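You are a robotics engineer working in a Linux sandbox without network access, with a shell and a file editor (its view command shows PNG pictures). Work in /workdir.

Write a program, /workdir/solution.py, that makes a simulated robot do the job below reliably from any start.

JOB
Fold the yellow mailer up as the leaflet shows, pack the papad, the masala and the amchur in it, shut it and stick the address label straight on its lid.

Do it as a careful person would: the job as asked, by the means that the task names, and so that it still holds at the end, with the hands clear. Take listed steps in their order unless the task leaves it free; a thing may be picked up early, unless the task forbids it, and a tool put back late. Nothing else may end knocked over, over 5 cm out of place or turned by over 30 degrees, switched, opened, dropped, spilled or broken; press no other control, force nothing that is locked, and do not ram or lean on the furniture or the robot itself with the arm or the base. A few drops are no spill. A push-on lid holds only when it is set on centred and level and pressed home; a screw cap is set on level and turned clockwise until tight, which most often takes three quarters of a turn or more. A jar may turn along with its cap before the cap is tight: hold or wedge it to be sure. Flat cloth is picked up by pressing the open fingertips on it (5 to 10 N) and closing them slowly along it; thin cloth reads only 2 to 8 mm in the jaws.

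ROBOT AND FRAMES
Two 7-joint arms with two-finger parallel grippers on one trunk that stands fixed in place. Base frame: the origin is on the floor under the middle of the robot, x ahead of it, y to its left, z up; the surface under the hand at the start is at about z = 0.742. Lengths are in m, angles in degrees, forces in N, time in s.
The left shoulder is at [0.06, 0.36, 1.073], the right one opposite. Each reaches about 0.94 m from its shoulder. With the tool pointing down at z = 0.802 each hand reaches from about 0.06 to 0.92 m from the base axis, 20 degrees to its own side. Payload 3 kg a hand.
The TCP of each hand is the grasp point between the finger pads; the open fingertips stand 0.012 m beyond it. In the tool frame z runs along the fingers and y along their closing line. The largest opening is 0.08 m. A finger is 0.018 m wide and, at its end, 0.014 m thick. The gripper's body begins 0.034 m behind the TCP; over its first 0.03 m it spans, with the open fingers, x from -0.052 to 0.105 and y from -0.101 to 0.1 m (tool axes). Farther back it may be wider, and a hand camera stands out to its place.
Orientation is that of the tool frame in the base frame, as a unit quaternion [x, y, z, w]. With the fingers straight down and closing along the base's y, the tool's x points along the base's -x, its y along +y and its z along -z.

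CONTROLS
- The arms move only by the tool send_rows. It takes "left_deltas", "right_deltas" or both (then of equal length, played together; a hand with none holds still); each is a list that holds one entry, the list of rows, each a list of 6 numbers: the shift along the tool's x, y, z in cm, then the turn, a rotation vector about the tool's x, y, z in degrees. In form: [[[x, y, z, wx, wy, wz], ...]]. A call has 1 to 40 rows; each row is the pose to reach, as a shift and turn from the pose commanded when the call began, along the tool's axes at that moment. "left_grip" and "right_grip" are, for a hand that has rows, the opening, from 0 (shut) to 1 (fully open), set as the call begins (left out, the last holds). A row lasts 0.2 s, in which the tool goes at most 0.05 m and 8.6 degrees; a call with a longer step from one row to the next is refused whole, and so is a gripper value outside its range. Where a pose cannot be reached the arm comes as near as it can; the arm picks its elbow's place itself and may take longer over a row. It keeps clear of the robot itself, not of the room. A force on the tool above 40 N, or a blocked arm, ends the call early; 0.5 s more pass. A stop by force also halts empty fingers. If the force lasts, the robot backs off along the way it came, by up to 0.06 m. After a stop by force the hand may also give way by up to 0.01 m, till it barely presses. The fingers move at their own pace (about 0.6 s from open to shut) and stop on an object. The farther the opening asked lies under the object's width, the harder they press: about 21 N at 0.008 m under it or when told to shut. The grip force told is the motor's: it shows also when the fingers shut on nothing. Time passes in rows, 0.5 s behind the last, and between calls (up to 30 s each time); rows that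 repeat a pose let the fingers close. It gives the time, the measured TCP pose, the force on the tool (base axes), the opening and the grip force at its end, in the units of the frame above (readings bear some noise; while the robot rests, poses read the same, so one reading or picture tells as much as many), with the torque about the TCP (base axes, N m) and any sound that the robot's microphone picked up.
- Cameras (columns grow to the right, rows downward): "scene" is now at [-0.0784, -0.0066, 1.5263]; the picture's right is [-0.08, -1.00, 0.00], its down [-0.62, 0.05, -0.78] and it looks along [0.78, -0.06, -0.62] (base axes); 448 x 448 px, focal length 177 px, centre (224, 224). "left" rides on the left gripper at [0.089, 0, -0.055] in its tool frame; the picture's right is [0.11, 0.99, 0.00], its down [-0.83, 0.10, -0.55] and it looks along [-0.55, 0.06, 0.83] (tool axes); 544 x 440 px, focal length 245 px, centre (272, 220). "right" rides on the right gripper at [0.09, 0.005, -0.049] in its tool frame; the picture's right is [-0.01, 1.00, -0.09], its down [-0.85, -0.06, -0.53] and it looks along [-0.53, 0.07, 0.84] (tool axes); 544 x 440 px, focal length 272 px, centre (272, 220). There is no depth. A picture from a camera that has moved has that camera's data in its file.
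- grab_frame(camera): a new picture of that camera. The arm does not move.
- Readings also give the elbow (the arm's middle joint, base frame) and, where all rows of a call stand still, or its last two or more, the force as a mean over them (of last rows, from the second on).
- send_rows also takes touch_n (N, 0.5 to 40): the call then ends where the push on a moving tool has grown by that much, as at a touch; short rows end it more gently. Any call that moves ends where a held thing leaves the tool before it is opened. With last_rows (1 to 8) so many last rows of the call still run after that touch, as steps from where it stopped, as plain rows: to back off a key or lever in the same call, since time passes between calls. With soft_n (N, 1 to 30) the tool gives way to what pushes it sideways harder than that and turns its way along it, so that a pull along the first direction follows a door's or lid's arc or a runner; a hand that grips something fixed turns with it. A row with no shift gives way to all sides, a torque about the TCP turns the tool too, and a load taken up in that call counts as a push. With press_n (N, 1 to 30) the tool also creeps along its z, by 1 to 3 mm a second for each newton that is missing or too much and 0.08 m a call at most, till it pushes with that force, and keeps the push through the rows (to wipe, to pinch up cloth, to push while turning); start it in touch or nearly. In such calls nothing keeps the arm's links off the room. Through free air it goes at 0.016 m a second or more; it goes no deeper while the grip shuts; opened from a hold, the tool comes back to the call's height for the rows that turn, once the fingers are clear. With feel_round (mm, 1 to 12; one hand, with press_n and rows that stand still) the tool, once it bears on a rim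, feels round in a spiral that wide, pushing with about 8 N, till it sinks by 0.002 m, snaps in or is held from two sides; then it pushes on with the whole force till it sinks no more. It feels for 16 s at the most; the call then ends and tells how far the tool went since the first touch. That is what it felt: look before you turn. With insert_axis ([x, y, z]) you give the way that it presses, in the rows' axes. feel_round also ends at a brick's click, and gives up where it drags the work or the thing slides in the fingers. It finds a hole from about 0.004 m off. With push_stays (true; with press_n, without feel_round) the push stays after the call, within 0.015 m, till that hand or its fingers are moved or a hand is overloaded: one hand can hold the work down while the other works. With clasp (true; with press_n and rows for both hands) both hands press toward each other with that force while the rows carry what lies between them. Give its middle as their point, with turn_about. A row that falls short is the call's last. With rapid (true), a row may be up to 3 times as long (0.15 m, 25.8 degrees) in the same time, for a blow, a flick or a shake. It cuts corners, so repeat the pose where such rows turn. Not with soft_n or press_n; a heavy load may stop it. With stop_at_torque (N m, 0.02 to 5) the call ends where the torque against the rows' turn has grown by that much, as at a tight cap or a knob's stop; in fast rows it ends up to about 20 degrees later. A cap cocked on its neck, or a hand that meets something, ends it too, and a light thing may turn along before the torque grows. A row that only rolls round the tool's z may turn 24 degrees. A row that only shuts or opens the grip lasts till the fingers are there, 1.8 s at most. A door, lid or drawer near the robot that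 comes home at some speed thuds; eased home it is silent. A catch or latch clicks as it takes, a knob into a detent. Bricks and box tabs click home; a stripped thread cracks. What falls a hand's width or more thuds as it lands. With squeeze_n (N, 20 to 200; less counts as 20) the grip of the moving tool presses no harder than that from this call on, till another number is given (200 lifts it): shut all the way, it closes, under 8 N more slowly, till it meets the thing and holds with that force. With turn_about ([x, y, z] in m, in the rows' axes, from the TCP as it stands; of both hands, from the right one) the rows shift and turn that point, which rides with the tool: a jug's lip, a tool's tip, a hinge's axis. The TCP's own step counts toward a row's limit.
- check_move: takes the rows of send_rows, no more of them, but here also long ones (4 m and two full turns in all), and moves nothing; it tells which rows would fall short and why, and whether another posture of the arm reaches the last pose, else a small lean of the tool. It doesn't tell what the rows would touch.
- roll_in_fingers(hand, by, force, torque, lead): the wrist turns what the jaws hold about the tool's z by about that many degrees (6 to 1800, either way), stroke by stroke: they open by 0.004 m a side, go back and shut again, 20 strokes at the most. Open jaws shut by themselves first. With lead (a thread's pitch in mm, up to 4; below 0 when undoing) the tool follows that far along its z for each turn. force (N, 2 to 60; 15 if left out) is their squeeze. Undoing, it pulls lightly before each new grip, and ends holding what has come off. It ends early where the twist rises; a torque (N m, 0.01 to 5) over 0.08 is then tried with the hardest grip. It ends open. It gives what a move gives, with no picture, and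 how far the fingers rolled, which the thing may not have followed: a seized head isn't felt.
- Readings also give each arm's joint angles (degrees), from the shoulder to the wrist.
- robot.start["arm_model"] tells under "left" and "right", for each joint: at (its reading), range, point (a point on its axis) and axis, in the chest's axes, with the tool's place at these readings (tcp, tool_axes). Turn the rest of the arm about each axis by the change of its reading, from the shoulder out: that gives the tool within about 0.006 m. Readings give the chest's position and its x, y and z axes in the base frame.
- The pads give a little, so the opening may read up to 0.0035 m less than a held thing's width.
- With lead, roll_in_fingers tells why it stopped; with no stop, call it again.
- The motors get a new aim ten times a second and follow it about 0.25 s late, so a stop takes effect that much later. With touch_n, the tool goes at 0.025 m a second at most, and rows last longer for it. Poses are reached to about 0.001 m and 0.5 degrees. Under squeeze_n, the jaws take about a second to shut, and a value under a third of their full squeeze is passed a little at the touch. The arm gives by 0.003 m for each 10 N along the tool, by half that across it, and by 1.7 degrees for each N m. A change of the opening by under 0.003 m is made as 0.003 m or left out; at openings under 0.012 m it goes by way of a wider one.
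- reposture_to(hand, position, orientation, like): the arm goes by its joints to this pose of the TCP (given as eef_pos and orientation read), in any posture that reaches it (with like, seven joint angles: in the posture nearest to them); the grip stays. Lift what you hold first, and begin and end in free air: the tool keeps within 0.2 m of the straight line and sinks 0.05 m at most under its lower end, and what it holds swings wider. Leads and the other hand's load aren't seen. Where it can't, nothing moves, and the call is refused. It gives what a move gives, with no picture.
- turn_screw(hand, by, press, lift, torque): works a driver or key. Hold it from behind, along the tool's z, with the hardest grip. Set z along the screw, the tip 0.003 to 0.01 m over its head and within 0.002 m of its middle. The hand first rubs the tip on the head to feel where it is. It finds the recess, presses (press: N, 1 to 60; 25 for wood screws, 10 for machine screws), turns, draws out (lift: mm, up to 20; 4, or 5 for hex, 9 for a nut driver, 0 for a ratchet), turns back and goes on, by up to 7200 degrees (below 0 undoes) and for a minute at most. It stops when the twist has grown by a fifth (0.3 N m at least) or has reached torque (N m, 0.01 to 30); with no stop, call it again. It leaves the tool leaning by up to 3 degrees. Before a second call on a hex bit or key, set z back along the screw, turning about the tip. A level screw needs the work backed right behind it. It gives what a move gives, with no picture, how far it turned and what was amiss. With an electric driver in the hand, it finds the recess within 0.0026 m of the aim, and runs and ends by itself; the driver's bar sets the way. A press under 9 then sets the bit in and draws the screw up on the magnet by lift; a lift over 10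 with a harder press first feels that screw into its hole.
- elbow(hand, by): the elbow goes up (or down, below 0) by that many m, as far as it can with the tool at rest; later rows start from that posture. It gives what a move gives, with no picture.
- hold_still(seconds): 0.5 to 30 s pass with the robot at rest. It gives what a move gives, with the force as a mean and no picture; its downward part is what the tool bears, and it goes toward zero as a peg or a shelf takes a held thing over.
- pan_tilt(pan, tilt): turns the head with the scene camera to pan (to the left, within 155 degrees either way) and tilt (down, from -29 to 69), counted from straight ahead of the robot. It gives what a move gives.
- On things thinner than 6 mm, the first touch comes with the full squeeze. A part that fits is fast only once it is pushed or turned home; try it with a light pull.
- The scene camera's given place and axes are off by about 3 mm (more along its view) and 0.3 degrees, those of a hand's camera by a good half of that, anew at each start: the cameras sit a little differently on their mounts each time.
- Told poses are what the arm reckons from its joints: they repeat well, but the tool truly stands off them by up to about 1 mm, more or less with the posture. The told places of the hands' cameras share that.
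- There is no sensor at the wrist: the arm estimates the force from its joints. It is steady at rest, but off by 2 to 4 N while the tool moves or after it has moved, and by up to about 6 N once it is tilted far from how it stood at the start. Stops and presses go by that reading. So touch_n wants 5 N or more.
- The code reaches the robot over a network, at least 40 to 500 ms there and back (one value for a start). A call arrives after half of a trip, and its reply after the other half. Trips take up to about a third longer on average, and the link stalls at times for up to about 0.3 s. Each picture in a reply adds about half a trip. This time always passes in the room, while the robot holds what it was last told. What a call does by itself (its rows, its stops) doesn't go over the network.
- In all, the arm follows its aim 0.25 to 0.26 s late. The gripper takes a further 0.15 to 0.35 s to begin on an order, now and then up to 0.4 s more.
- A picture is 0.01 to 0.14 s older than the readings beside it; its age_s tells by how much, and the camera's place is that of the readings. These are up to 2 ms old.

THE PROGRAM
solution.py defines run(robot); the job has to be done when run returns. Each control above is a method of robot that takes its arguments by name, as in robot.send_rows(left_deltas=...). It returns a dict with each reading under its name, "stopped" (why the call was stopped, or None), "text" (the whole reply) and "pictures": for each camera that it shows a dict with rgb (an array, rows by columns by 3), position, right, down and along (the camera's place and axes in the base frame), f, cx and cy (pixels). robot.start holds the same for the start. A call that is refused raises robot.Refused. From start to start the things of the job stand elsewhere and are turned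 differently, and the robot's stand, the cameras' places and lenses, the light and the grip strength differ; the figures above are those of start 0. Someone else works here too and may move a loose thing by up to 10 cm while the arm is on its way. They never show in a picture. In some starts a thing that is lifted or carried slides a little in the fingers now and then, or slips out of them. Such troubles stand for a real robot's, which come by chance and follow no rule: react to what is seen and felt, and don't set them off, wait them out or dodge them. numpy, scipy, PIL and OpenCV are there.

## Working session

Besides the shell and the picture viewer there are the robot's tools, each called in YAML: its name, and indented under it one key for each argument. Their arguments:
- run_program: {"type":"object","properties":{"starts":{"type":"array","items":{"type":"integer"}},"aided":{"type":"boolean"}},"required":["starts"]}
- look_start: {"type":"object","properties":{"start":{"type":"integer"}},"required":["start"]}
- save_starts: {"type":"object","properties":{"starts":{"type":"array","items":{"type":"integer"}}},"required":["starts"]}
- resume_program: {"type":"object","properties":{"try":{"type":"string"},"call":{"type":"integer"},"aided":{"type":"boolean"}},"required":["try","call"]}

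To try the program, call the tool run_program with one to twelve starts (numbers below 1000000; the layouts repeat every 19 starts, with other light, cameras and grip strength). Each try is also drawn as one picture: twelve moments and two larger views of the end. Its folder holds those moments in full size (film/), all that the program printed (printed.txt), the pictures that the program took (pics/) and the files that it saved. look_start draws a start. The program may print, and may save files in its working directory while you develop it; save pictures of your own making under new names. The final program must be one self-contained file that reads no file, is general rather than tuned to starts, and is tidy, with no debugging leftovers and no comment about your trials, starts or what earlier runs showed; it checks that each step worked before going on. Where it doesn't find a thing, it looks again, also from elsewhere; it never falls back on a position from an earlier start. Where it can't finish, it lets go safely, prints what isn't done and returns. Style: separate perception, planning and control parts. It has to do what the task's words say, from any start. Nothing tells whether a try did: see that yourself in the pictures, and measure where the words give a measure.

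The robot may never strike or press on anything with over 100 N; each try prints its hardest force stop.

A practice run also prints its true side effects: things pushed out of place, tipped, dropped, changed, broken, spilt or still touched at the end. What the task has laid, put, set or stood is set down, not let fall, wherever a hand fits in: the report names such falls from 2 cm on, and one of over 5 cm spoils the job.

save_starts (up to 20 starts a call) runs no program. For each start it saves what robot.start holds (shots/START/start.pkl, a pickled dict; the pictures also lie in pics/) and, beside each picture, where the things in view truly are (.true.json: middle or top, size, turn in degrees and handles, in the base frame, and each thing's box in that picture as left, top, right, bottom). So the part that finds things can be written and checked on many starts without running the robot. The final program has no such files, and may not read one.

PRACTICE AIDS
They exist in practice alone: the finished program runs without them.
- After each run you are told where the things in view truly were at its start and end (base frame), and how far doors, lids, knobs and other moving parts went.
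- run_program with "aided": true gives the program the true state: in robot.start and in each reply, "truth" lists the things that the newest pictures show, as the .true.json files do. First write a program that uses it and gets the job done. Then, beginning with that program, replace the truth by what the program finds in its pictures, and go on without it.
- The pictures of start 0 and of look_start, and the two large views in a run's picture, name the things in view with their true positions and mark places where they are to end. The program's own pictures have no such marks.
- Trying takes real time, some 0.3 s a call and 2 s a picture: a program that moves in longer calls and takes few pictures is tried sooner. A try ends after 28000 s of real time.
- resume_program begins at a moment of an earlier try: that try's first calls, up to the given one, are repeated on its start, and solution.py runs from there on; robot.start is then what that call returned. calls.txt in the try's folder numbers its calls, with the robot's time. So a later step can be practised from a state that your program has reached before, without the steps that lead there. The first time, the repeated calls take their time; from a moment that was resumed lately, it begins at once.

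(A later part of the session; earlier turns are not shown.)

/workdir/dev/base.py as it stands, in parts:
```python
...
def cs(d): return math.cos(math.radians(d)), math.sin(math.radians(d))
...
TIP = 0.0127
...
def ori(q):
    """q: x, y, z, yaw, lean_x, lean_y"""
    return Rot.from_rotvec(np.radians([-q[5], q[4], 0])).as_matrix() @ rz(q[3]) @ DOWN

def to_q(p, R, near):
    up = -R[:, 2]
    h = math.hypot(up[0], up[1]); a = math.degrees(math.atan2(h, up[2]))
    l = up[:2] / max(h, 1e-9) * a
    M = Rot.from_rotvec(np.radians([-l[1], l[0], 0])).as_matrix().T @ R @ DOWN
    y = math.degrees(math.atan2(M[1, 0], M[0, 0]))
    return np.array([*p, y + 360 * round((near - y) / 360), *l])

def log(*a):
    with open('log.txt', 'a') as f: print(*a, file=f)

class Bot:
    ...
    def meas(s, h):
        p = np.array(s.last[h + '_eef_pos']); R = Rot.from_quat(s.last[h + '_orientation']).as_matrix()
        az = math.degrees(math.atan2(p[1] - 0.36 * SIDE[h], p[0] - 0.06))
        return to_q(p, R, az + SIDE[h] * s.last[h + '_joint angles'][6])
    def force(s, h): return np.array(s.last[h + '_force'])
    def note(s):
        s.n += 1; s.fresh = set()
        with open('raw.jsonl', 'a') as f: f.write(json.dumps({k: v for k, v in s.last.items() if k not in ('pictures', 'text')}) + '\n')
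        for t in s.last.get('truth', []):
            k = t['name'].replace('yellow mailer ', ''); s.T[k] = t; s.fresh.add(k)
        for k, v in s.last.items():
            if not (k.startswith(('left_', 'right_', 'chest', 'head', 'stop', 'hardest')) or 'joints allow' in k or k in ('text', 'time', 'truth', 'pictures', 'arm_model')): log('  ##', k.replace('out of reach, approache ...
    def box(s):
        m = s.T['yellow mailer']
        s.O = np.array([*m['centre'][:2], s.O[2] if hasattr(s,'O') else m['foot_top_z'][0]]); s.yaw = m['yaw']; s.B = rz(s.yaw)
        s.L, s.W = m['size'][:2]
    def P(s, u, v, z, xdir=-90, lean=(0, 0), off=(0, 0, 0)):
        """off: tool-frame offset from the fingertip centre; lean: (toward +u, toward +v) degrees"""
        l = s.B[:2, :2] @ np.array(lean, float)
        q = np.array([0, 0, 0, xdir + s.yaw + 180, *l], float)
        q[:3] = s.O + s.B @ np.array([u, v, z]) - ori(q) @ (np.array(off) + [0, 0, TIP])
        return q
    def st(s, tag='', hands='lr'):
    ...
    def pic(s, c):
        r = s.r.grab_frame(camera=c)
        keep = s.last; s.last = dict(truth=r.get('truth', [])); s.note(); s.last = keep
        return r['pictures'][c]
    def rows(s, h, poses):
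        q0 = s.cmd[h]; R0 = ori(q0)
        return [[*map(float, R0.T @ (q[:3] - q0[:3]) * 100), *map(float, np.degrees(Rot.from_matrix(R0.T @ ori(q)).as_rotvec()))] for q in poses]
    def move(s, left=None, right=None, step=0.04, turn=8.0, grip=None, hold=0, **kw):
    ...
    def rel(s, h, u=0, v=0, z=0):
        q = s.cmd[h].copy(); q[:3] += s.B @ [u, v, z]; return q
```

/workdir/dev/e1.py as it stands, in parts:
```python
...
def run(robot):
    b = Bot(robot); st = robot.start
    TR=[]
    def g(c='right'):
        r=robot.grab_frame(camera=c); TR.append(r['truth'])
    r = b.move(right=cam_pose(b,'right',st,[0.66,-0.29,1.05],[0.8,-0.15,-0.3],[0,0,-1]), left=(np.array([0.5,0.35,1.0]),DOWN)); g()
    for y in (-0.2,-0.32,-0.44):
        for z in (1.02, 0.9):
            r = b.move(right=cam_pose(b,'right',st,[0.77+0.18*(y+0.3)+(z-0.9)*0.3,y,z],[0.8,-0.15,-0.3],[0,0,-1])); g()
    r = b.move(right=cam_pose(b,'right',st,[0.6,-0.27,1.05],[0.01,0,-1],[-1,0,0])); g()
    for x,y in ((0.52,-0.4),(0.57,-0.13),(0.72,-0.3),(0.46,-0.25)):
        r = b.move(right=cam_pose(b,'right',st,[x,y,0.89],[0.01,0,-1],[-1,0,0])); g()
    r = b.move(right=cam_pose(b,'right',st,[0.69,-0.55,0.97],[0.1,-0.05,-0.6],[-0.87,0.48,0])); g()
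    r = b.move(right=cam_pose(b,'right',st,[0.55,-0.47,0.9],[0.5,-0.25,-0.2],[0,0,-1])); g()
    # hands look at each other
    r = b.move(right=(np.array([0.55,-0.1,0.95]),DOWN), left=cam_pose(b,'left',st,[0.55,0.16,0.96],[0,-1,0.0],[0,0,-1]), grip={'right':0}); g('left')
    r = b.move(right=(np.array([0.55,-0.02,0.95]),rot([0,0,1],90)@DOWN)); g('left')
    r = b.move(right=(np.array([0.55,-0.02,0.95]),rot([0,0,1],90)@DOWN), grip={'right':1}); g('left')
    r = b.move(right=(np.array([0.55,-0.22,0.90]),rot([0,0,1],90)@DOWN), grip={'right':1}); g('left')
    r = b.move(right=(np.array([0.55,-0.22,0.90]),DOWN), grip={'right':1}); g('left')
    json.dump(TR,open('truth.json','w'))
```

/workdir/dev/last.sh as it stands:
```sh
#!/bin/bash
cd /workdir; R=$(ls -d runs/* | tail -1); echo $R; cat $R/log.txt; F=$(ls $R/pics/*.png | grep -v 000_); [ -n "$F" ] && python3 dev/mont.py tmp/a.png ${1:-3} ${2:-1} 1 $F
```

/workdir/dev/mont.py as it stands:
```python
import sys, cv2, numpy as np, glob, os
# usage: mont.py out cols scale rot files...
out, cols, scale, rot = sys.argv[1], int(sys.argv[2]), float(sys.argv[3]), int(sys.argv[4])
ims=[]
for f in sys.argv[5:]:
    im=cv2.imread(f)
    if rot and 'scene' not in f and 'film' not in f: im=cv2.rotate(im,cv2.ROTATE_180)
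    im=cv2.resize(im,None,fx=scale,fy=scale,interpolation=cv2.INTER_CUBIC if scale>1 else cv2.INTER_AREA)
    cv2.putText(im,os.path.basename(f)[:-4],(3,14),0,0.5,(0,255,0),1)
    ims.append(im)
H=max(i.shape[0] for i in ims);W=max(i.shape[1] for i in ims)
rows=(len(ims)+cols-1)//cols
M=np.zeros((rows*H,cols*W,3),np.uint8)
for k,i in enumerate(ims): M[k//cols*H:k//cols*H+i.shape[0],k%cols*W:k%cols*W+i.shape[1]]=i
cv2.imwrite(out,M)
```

```bash
cd /workdir; dev/last.sh 4 0.8
```

```text
runs/010_start3
H 0.05399999999999994 [('right inner wall', array([0.151 , 0.0004])), ('right wall top', array([ 0.144 , -0.0005])), ('right outer wall', array([0.088 , 0.0005])), ('right back ear', array([0.0854, 0.0815])), ('right front ear', array([ 0.0846, -0.0815])), ('right lid wing', array([0.0768, 0.1587])), ('back wall', array([-0.0001,  0.053 ])), ('front wall', array([ 0.0001, -0.053 ])), ('lid', array([-1.00e-04,  1.09e-01]))]
[2] above l:-30.4,34.9,99.5 F2.0,1.3,-0.8 w64 r:49.5,-103.4,100.3 F1.5,-0.1,0.7 w0 M0,0,2 y0 t0 |
[3] near l:-29.9,35.4,8.0 F1.2,-0.1,-1.4 w64 r:50.3,-127.7,4.3 F0.7,1.2,6.0 w0 M0,0,2 y0 t0 |
[4] press l:-30.0,35.2,6.5 F-0.3,-5.9,13.1 w64 r:50.5,-127.2,1.5 F-0.2,1.4,3.8 w0 M0,0,2 y0 t0 |
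[5] edge l:-29.6,36.1,6.8 F0.7,-3.2,11.8 w64 r:50.3,-120.1,0.8 F1.1,-1.3,3.0 w0 M0,1,2 y0 t0 |
[6] lift10 l:-29.6,36.4,7.1 F0.7,-2.7,12.1 w64 r:50.7,-119.3,9.0 F0.2,0.4,0.1 w0 M0,2,4 y0 t2 | bw=2 fw=3
[7] lift20 l:-29.8,37.4,7.0 F0.6,-1.2,12.0 w64 r:50.7,-117.6,16.6 F-0.5,-5.0,1.2 w0 M0,3,6 y0 t4 | bw=4 fw=5
[8] lift30 l:-29.9,38.2,7.5 F0.3,0.3,11.8 w64 r:50.9,-115.5,24.1 F1.4,-5.1,1.3 w0 M0,4,8 y0 t6 | bw=6 fw=6
[9] lift45 l:-30.9,40.8,7.9 F-0.9,6.4,10.0 w64 r:51.3,-109.3,35.2 F3.4,-13.1,0.7 w0 M0,7,10 y1 t9 | bw=9 fw=11 low=2 row=2
[10]  l:-31.5,42.0,8.0 F-1.0,9.4,9.1 w64 r:51.5,-106.4,31.9 F4.6,-12.8,2.1 w0 M-1,9,9 y2 t7 | bw=7 fw=11 low=2 row=2
[11] 70 l:-31.1,38.7,6.8 F0.2,3.1,9.2 w64 r:50.2,-81.0,34.2 F-0.9,-0.3,1.2 w0 M-3,18,2 y4 t0 | fw=12
[12] back r:50.0,-105.4,7.9 F0.6,-0.1,3.8 w0 M-3,18,2 y4 t0 | fw=12
[13] fold90 l:-31.0,38.6,6.6 F-0.5,2.6,9.9 w64 r:50.1,-66.8,37.0 F0.3,-0.0,2.2 w0 M-3,18,2 y4 t0 | fw=12
[14] back r:50.0,-102.7,14.2 F0.0,1.1,3.5 w0 M-3,18,2 y4 t0 | fw=12
[15] fold105 l:-30.9,38.2,6.6 F-1.2,0.8,10.9 w64 r:50.2,-55.4,34.2 F-0.3,-0.1,1.7 w0 M-3,17,2 y4 t0 | fw=12
[16] back r:49.8,-95.6,22.0 F-0.3,0.8,3.7 w0 M-3,17,2 y4 t0 | fw=12
[17] fold105 l:-30.8,38.2,6.6 F-1.0,0.9,10.7 w64 r:49.9,-55.6,34.3 F-0.3,-1.5,4.5 w0 M-3,17,2 y4 t0 | fw=12
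[18] wait l:-30.7,38.2,6.6 F-0.8,1.0,10.6 w64 r:50.0,-55.8,34.2 F-0.2,-1.6,4.4 w0 M-3,17,2 y4 t0 | fw=12
[19] back r:50.0,-95.9,22.4 F1.0,-0.6,2.3 w0 M-3,17,2 y4 t0 | fw=12
[20] fold120 l:-30.4,38.0,6.6 F-1.2,1.2,10.7 w64 r:49.6,-44.3,29.1 F-0.8,-1.4,2.3 w0 M-3,17,2 y4 t0 | fw=12
[21] back r:49.4,-85.7,27.3 F0.1,-1.1,2.3 w0 M-3,17,2 y4 t0 | fw=12
[22] fold135 l:-30.3,38.0,6.6 F-1.1,1.9,10.0 w64 r:49.2,-39.3,23.5 F2.5,-14.3,12.2 w0 M-3,17,2 y4 t0 | fw=12
[23] back r:50.1,-75.0,30.9 F0.6,1.1,2.9 w0 M-3,17,2 y4 t0 | fw=12
STOP in row 15 (right hand): the force on the tool passed its limit at 43 N (the readings are from after the stop); the commanded pose is now the m
[24] fold150 l:-30.7,38.9,6.7 F0.1,-2.0,3.6 w64 r:46.3,-40.8,20.2 F1.1,-0.8,3.9 w10 M-3,17,2 y4 t0 | fw=9
STOP in row 3 (right hand): the force on the tool passed its limit at 46 N (the readings are from after the stop); the commanded pose is now the me
[25] back r:46.6,-41.3,20.8 F-0.5,-0.5,2.3 w0 M-3,18,2 y4 t0 | fw=9
[26] wait l:-30.4,39.3,6.7 F1.2,-0.8,2.2 w64 r:48.2,-40.9,22.0 F0.6,-0.7,5.0 w0 M-3,18,2 y4 t0 | fw=9
```

```bash
cd /workdir && cat > dev/e2.py <<'EOF'
def run(robot):
    b = Bot(robot); b.box(); P=b.P
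    H=0.055
    hv=-b.W/2
    off=(0,-0.014,0)
    b.move(left=P(-0.04,0.0,0.1,-90,(0,15)), right=P(0.065,hv-H-0.01,0.1,0,(0,0),off), grip={'left':0.8,'right':0}); b.st('above')
    b.move(left=P(-0.04,0.0,0.008,-90,(0,15)), right=P(0.065,hv-H-0.006,0.004,0,(0,0),off)); b.st('near')
    b.move(left=b.rel('left',z=-0.009),right=b.rel('right',z=-0.0033),step=0.001); b.st('press')
    def arc(a,r,d=0.0015,below=0.001,lean=0):
        c,s=cs(a); return P(0.065,hv-r*c-d*s,0.0015+r*s-d*c*(a>10)-below,0,(0,-lean),off)
    b.move(right=arc(0,H-0.002),step=0.001); b.st('edge')
    prev=0
    for A in (15,30,45,60,75):
        b.move(right=[arc(a,H-0.002,lean=max(0,a-45)/2) for a in np.arange(prev,A+1,2.5)]); b.st(f'lift{A}'); prev=A
    b.move(right=b.rel('right',v=-0.04,z=0.0),step=0.004); b.st('back')
    b.move(left=b.rel('left',z=0.1),right=b.rel('right',z=0.05)); b.st('')
    b.move(left=P(-0.3,0,0.2)); b.box()
    def pin(a,r=H-0.018,u=0.03):
        c,s=cs(a); return P(u,hv-r*c,0.0015+r*s,0,(0,a-90))
    a0=max(60,b.T['front wall']['now'])
    b.move(right=pin(a0,0.1),grip={'right':0.7})
    b.move(right=pin(a0),step=0.01); b.st('in','r')
    for A in (90,105,105,120,135):
        b.move(right=b.cmd['right'],grip={'right':0},hold=3); b.st('grip','r')
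        b.move(right=[pin(a) for a in np.linspace(a0,A,10)]); b.st(f'fold{A}','r')
        if A==105 and b.n>25:
            b.last=robot.hold_still(seconds=15); b.note(); b.st('wait','r')
        log(b.B.T@np.array(b.last['right_ft_torque']), b.last['right_finger_force'])
        b.move(right=[pin(a) for a in np.linspace(A,A-15,4)]);
        b.move(right=b.cmd['right'],grip={'right':0.7},hold=3); b.st('rel','r')
        b.box()
        a0=max(60,b.T['front wall']['now'])
        b.move(right=pin(a0),step=0.01)
    b.last=robot.hold_still(seconds=20); b.note(); b.st('wait')
    b.pic('right')
EOF
cat dev/base.py dev/e2.py > solution.py
```

```text
(no output)
```

run_program:
  starts: [3]
  aided: true

```text
start 3: the program ran to its end; ended at 122 s after 42 calls; force stops 0; side effects: none; picture: runs/011_start3/film.png
truly, at the start (base frame, m): yellow mailer middle [0.543, 0.049, 0.739], turned -89.0 degrees; papad middle [0.458, 0.416, 0.747], turned 4.0 degrees; yellow mailer inside top [0.547, 0.049, 0.74], turned -89.0 degrees; masala middle [0.639, 0.458, 0.747], turned 0.0 degrees; amchur middle [0.612, 0.359, 0.747], turned 178.0 degrees; address label middle [0.703, -0.347, 0.813], turned -51.0 degrees; yellow mailer right inner wall middle [0.546, -0.129, 0.739], turned to -0.0 degrees (shut 90.0, open 0.0); yellow mailer right wall top middle [0.546, -0.098, 0.739], turned to -0.0 degrees (shut 90.0, open 0.0); yellow mailer right outer wall middle [0.545, -0.067, 0.739], turned to -0.0 degrees (shut 90.0, open 0.0); yellow mailer right back ear middle [0.624, -0.058, 0.739], turned to 0.0 degrees (shut 90.0, open 0.0); yellow mailer right front ear middle [0.466, -0.06, 0.739], turned to -0.0 degrees (shut 90.0, open 0.0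); yellow mailer right lid wing middle [0.705, -0.046, 0.739], turned to 0.0 degrees (shut 90.0, open 0.0); yellow mailer back wall middle [0.624, 0.05, 0.739], turned to -0.0 degrees (shut 90.0, open 0.0); yellow mailer front wall middle [0.463, 0.048, 0.739], turned to 0.0 degrees (shut 90.0, open 0.0); yellow mailer lid middle [0.703, 0.052, 0.739], turned to -0.0 degrees (shut 90.0, open 0.0); label feeder middle [0.738, -0.319, 0.775], turned -51.0 degrees
truly, at the end (base frame, m): yellow mailer middle [0.546, 0.049, 0.739], turned -89.0 degrees; papad middle [0.458, 0.416, 0.747], turned 4.0 degrees; yellow mailer inside top [0.55, 0.05, 0.741], turned -89.0 degrees; masala middle [0.639, 0.458, 0.747], turned 0.0 degrees; amchur middle [0.612, 0.359, 0.747], turned 178.0 degrees; yellow mailer front wall middle [0.465, 0.048, 0.739], turned to 0.8 degrees (shut 90.0, open 0.0); yellow mailer right front ear middle [0.469, -0.06, 0.739], turned to 0.0 degrees (shut 90.0, open 0.0); yellow mailer right outer wall middle [0.548, -0.067, 0.739], turned to 0.0 degrees (shut 90.0, open 0.0); yellow mailer left front ear middle [0.464, 0.156, 0.739], turned to 0.0 degrees (shut 90.0, open 0.0); yellow mailer right wall top middle [0.549, -0.098, 0.739], turned to -0.0 degrees (shut 90.0, open 0.0); yellow mailer back wall middle [0.627, 0.051, 0.739], turned to 0.0 degrees (shut 90.0, open 0.0); yellow mailer left outer wall middle [0.544, 0.166, 0.739], turned to 0.0 degrees (shut 90.0, open 0.0); yellow mailer right inner wall middle [0.549, -0.128, 0.739], turned to -0.0 degrees (shut 90.0, open 0.0); yellow mailer right back ear middle [0.627, -0.057, 0.739], turned to 0.0 degrees (shut 90.0, open 0.0); yellow mailer left wall top middle [0.543, 0.197, 0.739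], turned to -0.0 degrees (shut 90.0, open 0.0); yellow mailer left back ear middle [0.623, 0.159, 0.739], turned to 0.0 degrees (shut 90.0, open 0.0)
truly, parts that move: yellow mailer right inner wall turns from 90 (shut) to 0 (open) degrees: -0 at the start, -0 to -0 on the way, -0 at the end; yellow mailer right wall top turns from 90 (shut) to 0 (open) degrees: -0 at the start, -0 to -0 on the way, -0 at the end; yellow mailer right outer wall turns from 90 (shut) to 0 (open) degrees: -0 at the start, -0 to -0 on the way, 0 at the end; yellow mailer right back ear turns from 90 (shut) to 0 (open) degrees: 0 at the start, 0 to 0 on the way, 0 at the end; yellow mailer right front ear turns from 90 (shut) to 0 (open) degrees: -0 at the start, -0 to -0 on the way, 0 at the end; yellow mailer right lid wing turns from 90 (shut) to 0 (open) degrees: 0 at the start, 0 to 0 on the way, 0 at the end; yellow mailer back wall turns from 90 (shut) to 0 (open) degrees: -0 at the start, -0 to -0 on the way, 0 at the end; yellow mailer front wall turns from 90 (shut) to 0 (open) degrees: 0 at the start, 0 to 0.8 on the way, 0.8 at the end
```

```bash
cd /workdir; dev/last.sh 4 0.8
```

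```text
runs/011_start3
[1] above l:-40.3,0.1,99.1 F0.3,0.5,0.5 w64 r:65.1,-132.1,99.8 F1.2,-1.1,1.0 w0 M0,0,2 y0 t0 |
[2] near l:-40.4,0.0,8.0 F0.2,0.9,-0.1 w64 r:65.2,-128.6,4.1 F1.1,1.4,1.5 w0 M0,0,2 y0 t0 |
[3] press l:-39.8,0.7,5.7 F-0.4,-2.5,16.1 w64 r:65.2,-128.1,1.3 F0.5,0.4,2.8 w0 M0,1,2 y0 t0 |
[4] edge l:-39.8,0.8,5.7 F-0.3,-2.4,15.8 w64 r:65.5,-120.9,0.6 F-1.1,-0.7,1.9 w0 M0,1,2 y0 t0 |
[5] lift15 l:-39.7,1.1,5.7 F-0.0,-2.0,15.7 w64 r:64.9,-118.8,13.4 F0.1,1.9,1.7 w0 M0,1,2 y0 t0 |
[6] lift30 l:-39.7,1.1,5.7 F-0.3,-1.8,15.4 w64 r:65.4,-114.5,25.9 F0.4,0.8,0.9 w0 M0,1,2 y0 t0 |
  ## right hand  row 6 (row 6: the arm would meet the other arm; short by 0.005 m and 0.0 degrees)
[7] lift45 l:-39.7,1.2,5.7 F-0.0,-1.8,15.6 w64 r:65.3,-110.4,32.0 F-1.0,1.9,1.8 w0 M0,1,2 y0 t0 |
  ## right hand  row 1 (row 1: the arm would meet the other arm; short by 0.007 m and 0.0 degrees)
[8] lift60 l:-39.7,1.2,5.7 F-0.1,-1.8,15.8 w64 r:65.3,-110.4,32.0 F-0.9,1.7,1.8 w0 M0,1,2 y0 t0 |
[9] lift75 l:-39.6,1.1,5.7 F-0.0,-2.5,16.4 w64 r:65.0,-81.5,47.7 F-0.0,-1.9,2.2 w0 M0,1,2 y0 t0 |
[10] back l:-39.8,1.1,5.7 F-0.2,-1.9,15.5 w64 r:64.6,-121.6,48.0 F-1.6,0.4,2.4 w0 M0,1,2 y0 t0 |
[11]  l:-40.8,0.0,98.9 F1.1,1.2,-2.0 w64 r:65.1,-121.7,96.6 F1.6,-0.2,1.4 w0 M0,1,2 y0 t0 |
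[14] in r:29.7,-71.5,33.7 F-0.2,1.5,3.0 w56 M0,0,2 y0 t0 |
[15] grip r:29.9,-71.6,33.3 F-0.3,1.8,2.5 w0 M0,0,2 y0 t0 |
[16] fold90 r:29.4,-53.0,39.3 F1.2,-1.5,3.7 w0 M0,0,2 y0 t0 |
[ 0.27152959  0.08527414 -0.06      ] 33.4
[18] rel r:29.7,-62.0,37.3 F0.5,1.0,2.2 w56 M0,0,2 y0 t0 |
[20] grip r:29.7,-70.8,33.3 F0.3,-1.3,3.6 w0 M0,0,2 y0 t0 |
[21] fold105 r:29.1,-42.8,38.0 F-1.2,1.4,4.1 w0 M0,0,2 y0 t0 |
[ 0.03650343 -0.20066764  0.06      ] 32.2
[23] rel r:29.6,-52.3,37.9 F1.7,-1.8,1.5 w56 M0,0,2 y0 t0 |
[25] grip r:29.8,-71.3,33.4 F2.5,1.1,1.3 w0 M0,0,2 y0 t0 |
[26] fold105 r:29.6,-42.9,37.4 F0.8,0.2,1.0 w0 M0,0,2 y0 t0 |
[27] wait r:29.6,-43.1,37.4 F0.8,-0.0,0.8 w0 M0,0,2 y0 t0 |
[-0.06033991 -0.01894981  0.02      ] 31.7
[29] rel r:29.7,-52.8,38.4 F-0.4,0.4,1.9 w56 M0,0,2 y0 t0 |
[31] grip r:29.7,-71.0,33.7 F0.6,-0.7,2.6 w0 M0,0,2 y0 t0 |
[32] fold120 r:29.2,-35.2,33.8 F0.3,-0.9,1.7 w0 M0,0,2 y0 t0 |
[0.07382887 0.21874482 0.15      ] 24.2
[34] rel r:29.5,-43.6,37.4 F1.5,1.2,2.8 w56 M0,0,2 y0 t0 |
[36] grip r:29.8,-71.4,33.0 F1.7,-0.4,3.0 w0 M0,0,2 y0 t0 |
[37] fold135 r:28.9,-25.1,32.2 F3.5,-4.9,14.2 w0 M0,2,2 y0 t0 |
[ 1.16156857  0.07973998 -0.16      ] 23.1
[39] rel r:29.5,-34.6,33.8 F-1.7,0.8,1.5 w56 M0,2,2 y0 t0 |
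[41] wait l:-300.5,-3.5,199.8 F0.1,-0.6,-0.1 w64 r:29.7,-71.7,32.8 F1.0,-0.0,3.5 w56 M0,0,2 y0 t0 |
```

```bash
cd /workdir && python3 - <<'EOF'
s=open('dev/e2.py').read()
s=s.replace("off=(0,-0.014,0)","off=(0,-0.054,0)").replace("'right':0}); b.st('above')","'right':1})").replace("P(0.065,","P(0.045,")
s=s.replace("b.move(right=arc(0,H-0.002),step=0.001); b.st('edge')","""b.move(right=arc(0,H-0.002,below=0.0005),step=0.001); b.st('edge')
    try:
        b.move(right=b.cmd['right'],hold=5,press_n=6,insert_axis=[0,-1,0]); b.st('press')
        b.cmd['right'][:3]=b.meas('right')[:3]+b.B@[0,0.001,0]
    except Exception as e: log(e)
    b.move(right=arc(0,H-0.005,below=0.0005),step=0.001); b.st('edge')""")
s=s.replace("arc(a,H-0.002,lean","arc(a,H-0.005,lean")
s=s.replace("    def pin(a","    if b.T['front wall']['now']<20: return\n    def pin(a")
s=s.replace("; b.st('grip','r')","").replace("b.n>25","b.n>26")
open('dev/e2.py','w').write(s)
EOF
cat dev/base.py dev/e2.py > solution.py
```

```text
(no output)
```

run_program:
  starts: [3]
  aided: true

```text
start 3: the program ran to its end; ended at 30 s after 14 calls; force stops 0; side effects: none; picture: runs/012_start3/film.png
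truly, at the start (base frame, m): yellow mailer middle [0.543, 0.049, 0.739], turned -89.0 degrees; papad middle [0.458, 0.416, 0.747], turned 4.0 degrees; yellow mailer inside top [0.547, 0.049, 0.74], turned -89.0 degrees; masala middle [0.639, 0.458, 0.747], turned 0.0 degrees; amchur middle [0.612, 0.359, 0.747], turned 178.0 degrees; address label middle [0.703, -0.347, 0.813], turned -51.0 degrees; yellow mailer right inner wall middle [0.546, -0.129, 0.739], turned to -0.0 degrees (shut 90.0, open 0.0); yellow mailer right wall top middle [0.546, -0.098, 0.739], turned to -0.0 degrees (shut 90.0, open 0.0); yellow mailer right outer wall middle [0.545, -0.067, 0.739], turned to -0.0 degrees (shut 90.0, open 0.0); yellow mailer right back ear middle [0.624, -0.058, 0.739], turned to 0.0 degrees (shut 90.0, open 0.0); yellow mailer right front ear middle [0.466, -0.06, 0.739], turned to -0.0 degrees (shut 90.0, open 0.0); yellow mailer right lid wing middle [0.705, -0.046, 0.739], turned to 0.0 degrees (shut 90.0, open 0.0); yellow mailer back wall middle [0.624, 0.05, 0.739], turned to -0.0 degrees (shut 90.0, open 0.0); yellow mailer front wall middle [0.463, 0.048, 0.739], turned to 0.0 degrees (shut 90.0, open 0.0); yellow mailer lid middle [0.703, 0.052, 0.739], turned to -0.0 degrees (shut 90.0, open 0.0); label feeder middle [0.738, -0.319, 0.775], turned -51.0 degrees
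truly, at the end (base frame, m): yellow mailer middle [0.547, 0.049, 0.739], turned -88.0 degrees; papad middle [0.458, 0.416, 0.747], turned 4.0 degrees; yellow mailer inside top [0.552, 0.049, 0.741], turned -88.0 degrees; masala middle [0.639, 0.458, 0.747], turned 0.0 degrees; amchur middle [0.612, 0.359, 0.747], turned 178.0 degrees; yellow mailer front wall middle [0.467, 0.047, 0.739], turned to 0.0 degrees (shut 90.0, open 0.0); yellow mailer right front ear middle [0.471, -0.061, 0.739], turned to 0.0 degrees (shut 90.0, open 0.0); yellow mailer left front ear middle [0.465, 0.155, 0.739], turned to 0.0 degrees (shut 90.0, open 0.0); yellow mailer right outer wall middle [0.551, -0.067, 0.739], turned to 0.0 degrees (shut 90.0, open 0.0); yellow mailer right wall top middle [0.552, -0.098, 0.739], turned to -0.0 degrees (shut 90.0, open 0.0); yellow mailer right inner wall middle [0.553, -0.129, 0.739], turned to -0.0 degrees (shut 90.0, open 0.0); yellow mailer left inner wall middle [0.542, 0.227, 0.739], turned to -0.0 degrees (shut 90.0, open 0.0); yellow mailer left outer wall middle [0.544, 0.166, 0.739], turned to 0.0 degrees (shut 90.0, open 0.0); yellow mailer left wall top middle [0.543, 0.197, 0.739], turned to -0.0 degrees (shut 90.0, open 0.0); yellow mailer back wall middle [0.628, 0.052, 0.739], turned to 0.0 degrees (shut 90.0, open 0.0); yellow mailer right back ear middle [0.63, -0.057, 0.739], turned to 0.0 degrees (shut 90.0, open 0.0)
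truly, parts that move: yellow mailer right inner wall turns from 90 (shut) to 0 (open) degrees: -0 at the start, -0 to -0 on the way, -0 at the end; yellow mailer right wall top turns from 90 (shut) to 0 (open) degrees: -0 at the start, -0 to -0 on the way, -0 at the end; yellow mailer right outer wall turns from 90 (shut) to 0 (open) degrees: -0 at the start, -0 to -0 on the way, 0 at the end; yellow mailer right back ear turns from 90 (shut) to 0 (open) degrees: 0 at the start, 0 to 0 on the way, 0 at the end; yellow mailer right front ear turns from 90 (shut) to 0 (open) degrees: -0 at the start, -0 to -0 on the way, 0 at the end; yellow mailer right lid wing turns from 90 (shut) to 0 (open) degrees: 0 at the start, 0 to 0 on the way, 0 at the end; yellow mailer back wall turns from 90 (shut) to 0 (open) degrees: -0 at the start, -0 to -0 on the way, 0 at the end; yellow mailer front wall turns from 90 (shut) to 0 (open) degrees: 0 at the start, 0 to 8.2 on the way, 0 at the end
```

```bash
cd /workdir; dev/last.sh 4 0.8
```

```text
runs/012_start3
[2] near l:-40.0,-0.1,8.2 F1.5,0.3,0.2 w64 r:45.1,-168.3,4.4 F0.4,0.6,2.8 w80 M0,0,2 y0 t0 |
[3] press l:-40.1,0.5,5.7 F-0.8,-5.6,16.3 w64 r:45.0,-168.9,1.3 F1.5,0.7,0.4 w80 M0,1,2 y0 t0 |
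[4] edge l:-39.9,1.3,5.6 F-0.5,-3.7,15.5 w64 r:45.2,-160.9,1.6 F1.7,-2.3,2.7 w80 M0,2,2 y0 t0 |
[5] press l:-39.7,2.3,5.8 F0.7,-0.5,13.9 w64 r:45.5,-159.1,1.6 F2.1,-4.4,2.0 w80 M0,3,2 y0 t0 |
[6] edge l:-39.8,2.7,5.8 F0.1,0.5,13.5 w64 r:45.5,-157.7,1.2 F1.8,-4.9,4.1 w80 M0,4,2 y0 t0 |
[7] lift15 l:-39.9,2.8,5.6 F0.4,0.7,13.8 w64 r:45.4,-156.9,9.9 F2.1,-4.6,-2.8 w80 M0,5,2 y1 t0 | fw=8
[8] lift30 l:-39.9,3.0,5.6 F0.4,1.1,13.8 w64 r:44.5,-150.1,24.3 F-0.9,-0.6,0.6 w80 M0,5,2 y1 t0 |
[9] lift45 l:-39.9,3.0,5.6 F0.6,1.1,13.8 w64 r:44.7,-142.6,34.2 F1.9,-0.0,1.3 w80 M0,5,2 y1 t0 |
[10] lift60 l:-39.9,3.0,5.6 F0.7,1.1,13.7 w64 r:43.7,-132.3,36.1 F-0.3,-1.0,0.8 w80 M0,5,2 y1 t0 |
[11] lift75 l:-39.9,3.0,5.6 F0.6,1.3,13.5 w64 r:44.6,-119.0,34.6 F-0.1,1.3,1.1 w80 M0,5,2 y1 t0 |
[12] back l:-39.9,3.0,5.6 F1.1,1.1,13.6 w64 r:44.7,-159.3,34.4 F-0.1,1.0,1.8 w80 M0,5,2 y1 t0 |
[13]  l:-41.1,-0.4,98.0 F1.2,-0.4,-1.9 w64 r:45.1,-158.5,84.4 F-0.2,1.4,2.6 w80 M0,4,2 y1 t0 |
```

```bash
cd /workdir && cat > dev/e2.py <<'EOF'
def run(robot):
    b = Bot(robot); b.box(); P=b.P
    H=0.054
    hv=-b.W/2
    off=(0,-0.054,0)
    b.move(left=P(-0.025,0.0,0.1,-90,(0,10)), right=P(0.035,hv-H-0.01,0.1,0,(0,0),off), grip={'left':1,'right':1})
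    b.move(left=P(-0.025,0.0,0.007,-90,(0,10)), right=P(0.035,hv-H-0.005,0.003,0,(0,1),off))
    b.move(left=b.rel('left',z=-0.012),right=b.rel('right',z=-0.0027),step=0.001); b.st('press')
    def arc(a,r,d=0.0015,below=0.001,lean=-1):
        c,s=cs(a); return P(0.035,hv-r*c-d*s,0.0015+r*s-d*c*(a>10)-below,0,(0,-lean),off)
    b.move(right=[arc(0,H-0.004)]*5+[arc(a,H-0.004) for a in np.arange(0,26,2.5)],press_n=10,insert_axis=[0,-1,0]); b.st('lift25')
    prev=25
    b.cmd['right'][:3]=b.meas('right')[:3]-b.force('right')*0.0003
    for A in (45,60,75):
        b.move(right=[arc(a,H-0.006,lean=max(0,a-45)/2) for a in np.arange(prev+5,A+1,5)]); b.st(f'lift{A}'); prev=A
    b.move(right=b.rel('right',v=-0.04,z=0.0),step=0.004); b.st('back')
    b.move(left=b.rel('left',z=0.1),right=b.rel('right',z=0.05)); b.st('')
    b.cmd['right'][:3]=b.meas('right')[:3]
    b.move(left=P(-0.3,0,0.2)); b.box()
    if b.T['front wall']['now']<20: return
    def pin(a,r=H-0.018,u=0.03):
        c,s=cs(a); return P(u,hv-r*c,0.0015+r*s,0,(0,a-90))
    a0=max(60,b.T['front wall']['now'])
    b.move(right=pin(a0,0.1),grip={'right':0.7})
    b.move(right=pin(a0),step=0.01); b.st('in','r')
    for i,A in enumerate((90,105,105,120,130)):
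        b.move(right=b.cmd['right'],grip={'right':0},hold=3)
        b.move(right=[pin(a) for a in np.linspace(a0,A,10)]); b.st(f'fold{A}','r')
        if i==2:
            b.last=robot.hold_still(seconds=15); b.note(); b.st('wait','r')
        b.move(right=[pin(a) for a in np.linspace(A,A-15,4)]);
        b.move(right=b.cmd['right'],grip={'right':0.7},hold=3); b.st('rel','r')
        b.box()
        a0=max(60,b.T['front wall']['now'])
        b.move(right=pin(a0),step=0.01)
    b.last=robot.hold_still(seconds=20); b.note(); b.st('wait')
    b.pic('right')
EOF
cat dev/base.py dev/e2.py > solution.py
```

```text
(no output)
```

run_program:
  starts: [3]
  aided: true

```text
start 3: the program ran to its end; ended at 19 s after 10 calls; force stops 0; side effects: none; picture: runs/013_start3/film.png
truly, at the start (base frame, m): yellow mailer middle [0.543, 0.049, 0.739], turned -89.0 degrees; papad middle [0.458, 0.416, 0.747], turned 4.0 degrees; yellow mailer inside top [0.547, 0.049, 0.74], turned -89.0 degrees; masala middle [0.639, 0.458, 0.747], turned 0.0 degrees; amchur middle [0.612, 0.359, 0.747], turned 178.0 degrees; address label middle [0.703, -0.347, 0.813], turned -51.0 degrees; yellow mailer right inner wall middle [0.546, -0.129, 0.739], turned to -0.0 degrees (shut 90.0, open 0.0); yellow mailer right wall top middle [0.546, -0.098, 0.739], turned to -0.0 degrees (shut 90.0, open 0.0); yellow mailer right outer wall middle [0.545, -0.067, 0.739], turned to -0.0 degrees (shut 90.0, open 0.0); yellow mailer right back ear middle [0.624, -0.058, 0.739], turned to 0.0 degrees (shut 90.0, open 0.0); yellow mailer right front ear middle [0.466, -0.06, 0.739], turned to -0.0 degrees (shut 90.0, open 0.0); yellow mailer right lid wing middle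 [0.705, -0.046, 0.739], turned to 0.0 degrees (shut 90.0, open 0.0); yellow mailer back wall middle [0.624, 0.05, 0.739], turned to -0.0 degrees (shut 90.0, open 0.0); yellow mailer front wall middle [0.463, 0.048, 0.739], turned to 0.0 degrees (shut 90.0, open 0.0); yellow mailer lid middle [0.703, 0.052, 0.739], turned to -0.0 degrees (shut 90.0, open 0.0); label feeder middle [0.738, -0.319, 0.775], turned -51.0 degrees
truly, at the end (base frame, m): yellow mailer middle [0.547, 0.049, 0.739], turned -88.0 degrees; papad middle [0.458, 0.416, 0.747], turned 4.0 degrees; yellow mailer inside top [0.551, 0.049, 0.741], turned -88.0 degrees; masala middle [0.639, 0.458, 0.747], turned 0.0 degrees; amchur middle [0.612, 0.359, 0.747], turned 178.0 degrees; yellow mailer front wall middle [0.467, 0.047, 0.739], turned to 0.2 degrees (shut 90.0, open 0.0); yellow mailer right front ear middle [0.471, -0.061, 0.739], turned to 0.0 degrees (shut 90.0, open 0.0); yellow mailer left front ear middle [0.465, 0.155, 0.739], turned to 0.0 degrees (shut 90.0, open 0.0); yellow mailer right outer wall middle [0.551, -0.067, 0.739], turned to 0.0 degrees (shut 90.0, open 0.0); yellow mailer right wall top middle [0.551, -0.098, 0.739], turned to -0.0 degrees (shut 90.0, open 0.0); yellow mailer left inner wall middle [0.542, 0.227, 0.739], turned to -0.0 degrees (shut 90.0, open 0.0); yellow mailer right inner wall middle [0.552, -0.129, 0.739], turned to 0.0 degrees (shut 90.0, open 0.0); yellow mailer left outer wall middle [0.544, 0.166, 0.739], turned to 0.0 degrees (shut 90.0, open 0.0); yellow mailer left wall top middle [0.543, 0.197, 0.739], turned to -0.0 degrees (shut 90.0, open 0.0); yellow mailer back wall middle [0.628, 0.052, 0.739], turned to 0.0 degrees (shut 90.0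, open 0.0); yellow mailer right back ear middle [0.63, -0.057, 0.739], turned to 0.0 degrees (shut 90.0, open 0.0)
truly, parts that move: yellow mailer right inner wall turns from 90 (shut) to 0 (open) degrees: -0 at the start, -0 to -0 on the way, 0 at the end; yellow mailer right wall top turns from 90 (shut) to 0 (open) degrees: -0 at the start, -0 to -0 on the way, -0 at the end; yellow mailer right outer wall turns from 90 (shut) to 0 (open) degrees: -0 at the start, -0 to -0 on the way, 0 at the end; yellow mailer right back ear turns from 90 (shut) to 0 (open) degrees: 0 at the start, 0 to 0 on the way, 0 at the end; yellow mailer right front ear turns from 90 (shut) to 0 (open) degrees: -0 at the start, -0 to -0 on the way, 0 at the end; yellow mailer right lid wing turns from 90 (shut) to 0 (open) degrees: 0 at the start, 0 to 0 on the way, 0 at the end; yellow mailer back wall turns from 90 (shut) to 0 (open) degrees: -0 at the start, -0 to -0 on the way, 0 at the end; yellow mailer front wall turns from 90 (shut) to 0 (open) degrees: 0 at the start, 0 to 0.2 on the way, 0.2 at the end
```

```bash
cd /workdir; dev/last.sh 4 0.8
```

```text
runs/013_start3
[3] press l:-25.0,0.0,4.7 F-4.3,-8.6,23.7 w80 r:35.3,-166.5,1.9 F0.8,1.7,3.8 w80 M0,0,2 y0 t0 |
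  ## right hand  row 1 (row 1: the arm would meet the robot's body; short by 0.007 m and 0.0 degrees)
[4] lift25 l:-25.0,0.1,4.7 F-4.4,-8.6,24.0 w80 r:35.0,-163.9,2.0 F-0.2,-0.6,1.3 w80 M0,0,2 y0 t0 |
  ## right hand  row 1 (row 1: the arm would meet the other arm; short by 0.024 m and 1.0 degrees)
[5] lift45 l:-25.0,0.1,4.7 F-4.5,-8.7,24.2 w80 r:34.6,-162.6,3.9 F-0.9,0.8,1.7 w80 M0,0,2 y0 t0 |
  ## right hand  row 1 (row 1: the arm would meet the other arm; short by 0.038 m and 4.0 degrees)
[6] lift60 l:-24.9,0.1,4.7 F-4.3,-8.4,23.9 w80 r:34.6,-162.7,3.8 F-0.9,0.7,1.7 w80 M0,0,2 y0 t0 |
  ## right hand  row 2 (row 2: the arm would meet the other arm; short by 0.015 m and 4.0 degrees)
[7] lift75 l:-24.5,2.8,4.9 F-1.5,-1.5,21.2 w80 r:34.9,-140.4,23.1 F-0.4,1.2,1.9 w80 M0,5,2 y1 t0 |
[8] back l:-24.5,2.8,4.9 F-1.1,-1.4,21.3 w80 r:35.2,-179.8,23.3 F0.8,0.7,1.5 w80 M0,5,2 y1 t0 |
[9]  l:-25.4,-0.0,94.4 F0.0,1.1,-0.1 w80 r:35.3,-179.7,73.1 F-1.0,2.7,1.7 w80 M0,4,2 y1 t0 |
```

```bash
cd /workdir && cat > dev/kin.py <<'EOF'
import pickle, numpy as np, math
from scipy.spatial.transform import Rotation as Rot
from base import ori, to_q, rz, TIP
AM = pickle.load(open('/workdir/shots/0/start.pkl','rb'))['arm_model']
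def rod(a,t):
    K=np.array([[0,-a[2],a[1]],[a[2],0,-a[0]],[-a[1],a[0],0]]); return np.eye(3)+math.sin(t)*K+(1-math.cos(t))*K@K
def fk(h,j):
    m=AM[h]; R=np.eye(3); t=np.array([0,0,1.0731]); pts=[];axs=[]
    for i in range(7):
        p=np.array(m['point'][i]);a=np.array(m['axis'][i]);a/=np.linalg.norm(a)
        pts.append(R@p+t);axs.append(R@a)
        Ri=rod(a,math.radians(j[i]-m['at'][i])); t=t+R@(p-Ri@p); R=R@Ri
    return R@np.array(m['tcp'])+t, R@np.array(m['tool_axes']).T, np.array(pts), np.array(axs)
def ik(h,j,p,R,it=12,w=np.ones(7),j0=None,k=0):
    j=np.array(j,float); rg=np.array(AM[h]['range'])
    for _ in range(it):
        P,Q,pts,axs=fk(h,j)
        e=np.r_[p-P,Rot.from_matrix(R@Q.T).as_rotvec()]
        if np.abs(e).max()<2e-4: break
        J=np.vstack([np.cross(axs,P-pts).T,axs.T])*w
        Ji=J.T@np.linalg.inv(J@J.T+1e-4*np.eye(6))
        d=w*(Ji@e)
        if k: d+=(np.eye(7)-Ji@J)@np.radians(j0-j)*k
        j=np.clip(j+np.degrees(d)*min(1,0.3/np.abs(d).max()),rg[:,0],rg[:,1])
    return j, np.abs(e).max()
EOF
cat > dev/e3.py <<'EOF'
import pickle
def run(robot):
    b = Bot(robot); b.box(); P=b.P
    rng=np.random.default_rng(0); D=[]; t0=time.time()
    for trial in range(24):
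        ql=np.array([0.55,0.0,0.98,rng.uniform(-190,40),*rng.uniform(-25,25,2)])
        qr=np.array([0.55,-0.33,0.98,rng.uniform(-40,190),*rng.uniform(-25,25,2)])
        b.move(left=ql,right=qr)
        for k in range(22):
            tgt=qr.copy(); 
            d=np.array([rng.uniform(-0.2,0.17),0,rng.uniform(-0.12,0.14)])
            a=qr.copy(); a[:3]+=d; a[1]=-0.27
            tgt=a.copy(); tgt[1]=-0.03
            poses=list(np.linspace(a,tgt,40))
            r=robot.check_move(right_deltas=[b.rows('right',poses)])
            D.append((b.last['left_joint angles'],b.last['right_joint angles'],b.cmd['right'].copy(),poses,r['text']))
    pickle.dump(D,open('D.pkl','wb')); log(time.time()-t0)
    for d in D[:4]: log(d[-1][:300])
EOF
cat dev/base.py dev/e3.py > solution.py
cd dev; python3 - <<'EOF'
from kin import *
import json
np.set_printoptions(precision=0,suppress=True,linewidth=200)
for run,h in (('011_start3','right'),('010_start3','left')):
    L=[json.loads(l) for l in open(f'../runs/{run}/raw.jsonl')]; L=[l for l in L if 'time' in l]
    j=np.array(L[0][h+'_joint angles']); q=None
    for i,l in enumerate(L[:16]):
        qn=to_q(np.array(l[h+'_eef_pos']),Rot.from_quat(l[h+'_orientation']).as_matrix(),0 if q is None else q[3])
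        if q is not None:
            for x in np.linspace(q,qn,12): j,e=ik(h,j,x[:3],ori(x))
        q=qn
        if i in(0,1,2,3,13,15): print(h,j,np.array(l[h+'_joint angles']))
EOF
```

```text
right [ 20.   8.   5. 123.  -1.  49.  26.] [ 20.   8.   5. 123.  -1.  49.  26.]
right [ 24.  14.  19. 139. -10.  28. -40.] [ 24.  14.  19. 139. -10.  28. -40.]
right [ 30.  30.  11. 135. -19.  17. -33.] [ 29.  30.  11. 135. -20.  17. -32.]
right [ 30.  30.  11. 135. -20.  16. -33.] [ 29.  30.  11. 135. -20.  16. -32.]
right [ 68.  21. -25. 135. -71.  13.  24.] [ 39.  20.   5. 134. -81.  22.  29.]
right [ 67.  34. -27. 126. -77.   7.  32.] [ 38.  31.   3. 125. -90.  20.  35.]
left [ -0. -40.   0. 154.  -0.  66.  -0.] [ -0. -40.   0. 154.  -0.  66.  -0.]
left [  24.   13.   -2.  124.    7.   56. -112.] [  22.   13.    0.  124.    6.   56. -112.]
left [  20.   34.    7.  102.    6.   62. -157.] [  17.   34.   10.  102.    4.   62. -155.]
left [  20.   44.    6.  100.    6.   54. -157.] [  19.   45.    8.  100.    4.   54. -156.]
left [  20.   45.    6.  100.    5.   54. -157.] [  18.   45.    8.  100.    4.   54. -156.]
left [  20.   45.    6.  100.    5.   54. -157.] [  18.   45.    8.   99.    4.   54. -156.]
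```

run_program:
  starts: [3]
  aided: true

```text
start 3: the program ran to its end; ended at 267 s after 564 calls; force stops 0; side effects: none; picture: runs/014_start3/film.png
truly, at the start (base frame, m): yellow mailer middle [0.543, 0.049, 0.739], turned -89.0 degrees; papad middle [0.458, 0.416, 0.747], turned 4.0 degrees; yellow mailer inside top [0.547, 0.049, 0.74], turned -89.0 degrees; masala middle [0.639, 0.458, 0.747], turned 0.0 degrees; amchur middle [0.612, 0.359, 0.747], turned 178.0 degrees; address label middle [0.703, -0.347, 0.813], turned -51.0 degrees; yellow mailer right inner wall middle [0.546, -0.129, 0.739], turned to -0.0 degrees (shut 90.0, open 0.0); yellow mailer right wall top middle [0.546, -0.098, 0.739], turned to -0.0 degrees (shut 90.0, open 0.0); yellow mailer right outer wall middle [0.545, -0.067, 0.739], turned to -0.0 degrees (shut 90.0, open 0.0); yellow mailer right back ear middle [0.624, -0.058, 0.739], turned to 0.0 degrees (shut 90.0, open 0.0); yellow mailer right front ear middle [0.466, -0.06, 0.739], turned to -0.0 degrees (shut 90.0, open 0.0); yellow mailer right lid wing middle [0.705, -0.046, 0.739], turned to 0.0 degrees (shut 90.0, open 0.0); yellow mailer back wall middle [0.624, 0.05, 0.739], turned to -0.0 degrees (shut 90.0, open 0.0); yellow mailer front wall middle [0.463, 0.048, 0.739], turned to 0.0 degrees (shut 90.0, open 0.0); yellow mailer lid middle [0.703, 0.052, 0.739], turned to -0.0 degrees (shut 90.0, open 0.0); label feeder middle [0.738, -0.319, 0.775], turned -51.0 degrees
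truly, at the end (base frame, m): yellow mailer middle [0.543, 0.049, 0.739], turned -89.0 degrees; papad middle [0.458, 0.416, 0.747], turned 4.0 degrees; yellow mailer inside top [0.547, 0.049, 0.74], turned -89.0 degrees; masala middle [0.639, 0.458, 0.747], turned 0.0 degrees; amchur middle [0.612, 0.359, 0.747], turned 178.0 degrees; address label middle [0.703, -0.347, 0.813], turned -51.0 degrees; yellow mailer right outer wall middle [0.545, -0.067, 0.739], turned to -0.0 degrees (shut 90.0, open 0.0); yellow mailer back wall middle [0.624, 0.05, 0.739], turned to -0.0 degrees (shut 90.0, open 0.0); yellow mailer right back ear middle [0.624, -0.058, 0.739], turned to 0.0 degrees (shut 90.0, open 0.0); yellow mailer front wall middle [0.463, 0.048, 0.739], turned to 0.0 degrees (shut 90.0, open 0.0); yellow mailer right wall top middle [0.546, -0.098, 0.739], turned to -0.0 degrees (shut 90.0, open 0.0); yellow mailer right front ear middle [0.466, -0.06, 0.739], turned to -0.0 degrees (shut 90.0, open 0.0); yellow mailer right inner wall middle [0.546, -0.129, 0.739], turned to -0.0 degrees (shut 90.0, open 0.0); label feeder middle [0.738, -0.319, 0.775], turned -51.0 degrees; yellow mailer lid middle [0.703, 0.052, 0.739], turned to -0.0 degrees (shut 90.0, open 0.0); yellow mailer right lid wing middle [0.705, -0.046, 0.739], turned to 0.0 degrees (shut 90.0, open 0.0)
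truly, parts that move: yellow mailer right inner wall turns from 90 (shut) to 0 (open) degrees: -0 at the start, -0 to -0 on the way, -0 at the end; yellow mailer right wall top turns from 90 (shut) to 0 (open) degrees: -0 at the start, -0 to -0 on the way, -0 at the end; yellow mailer right outer wall turns from 90 (shut) to 0 (open) degrees: -0 at the start, -0 to -0 on the way, -0 at the end; yellow mailer right back ear turns from 90 (shut) to 0 (open) degrees: 0 at the start, 0 to 0 on the way, 0 at the end; yellow mailer right front ear turns from 90 (shut) to 0 (open) degrees: -0 at the start, -0 to -0 on the way, -0 at the end; yellow mailer right lid wing turns from 90 (shut) to 0 (open) degrees: 0 at the start, 0 to 0 on the way, 0 at the end; yellow mailer back wall turns from 90 (shut) to 0 (open) degrees: -0 at the start, -0 to -0 on the way, -0 at the end; yellow mailer front wall turns from 90 (shut) to 0 (open) degrees: 0 at the start, 0 to 0 on the way, 0 at the end
```

```bash
cd /workdir; dev/last.sh 4 0.8
```

```text
runs/014_start3
266.1132085323334
right hand would fall short: row 12, 13, 14, 15, 16, 17, 18, 19, 20, 21, 22, 23, 24, 25, 26, 27, 28, 29, 30, 31, 32, 33, 34, 35, 36, 37, 38, 39, 40 (row 12: the arm would meet the other arm; short by 0.005 m and 0.0 degrees; no clear posture reaches the last pose from here)
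right hand would fall short: row 9, 10, 11, 12, 13, 14, 15, 16, 17, 18, 19, 20, 21, 22, 23, 24, 25, 26, 27, 28, 29, 30, 31, 32, 33, 34, 35, 36, 37, 38, 39, 40 (row 9: the arm would meet the other arm; short by 0.004 m and 0.0 degrees; no clear posture reaches the last pose from here)
right hand would fall short: row 18, 19, 20, 21, 22, 23, 24, 25, 26, 27, 28, 29, 30, 31, 32, 33, 34, 35, 36, 37, 38, 39, 40 (row 18: the arm would meet the other arm; short by 0.006 m and 0.0 degrees; no clear posture reaches the last pose from here)
right hand would fall short: row 20, 21, 22, 23, 24, 25, 26, 27, 28, 29, 30, 31, 32, 33, 34, 35, 36, 37, 38, 39, 40 (row 20: the arm would meet the other arm; short by 0.006 m and 0.0 degrees; no clear posture reaches the last pose from here)
```

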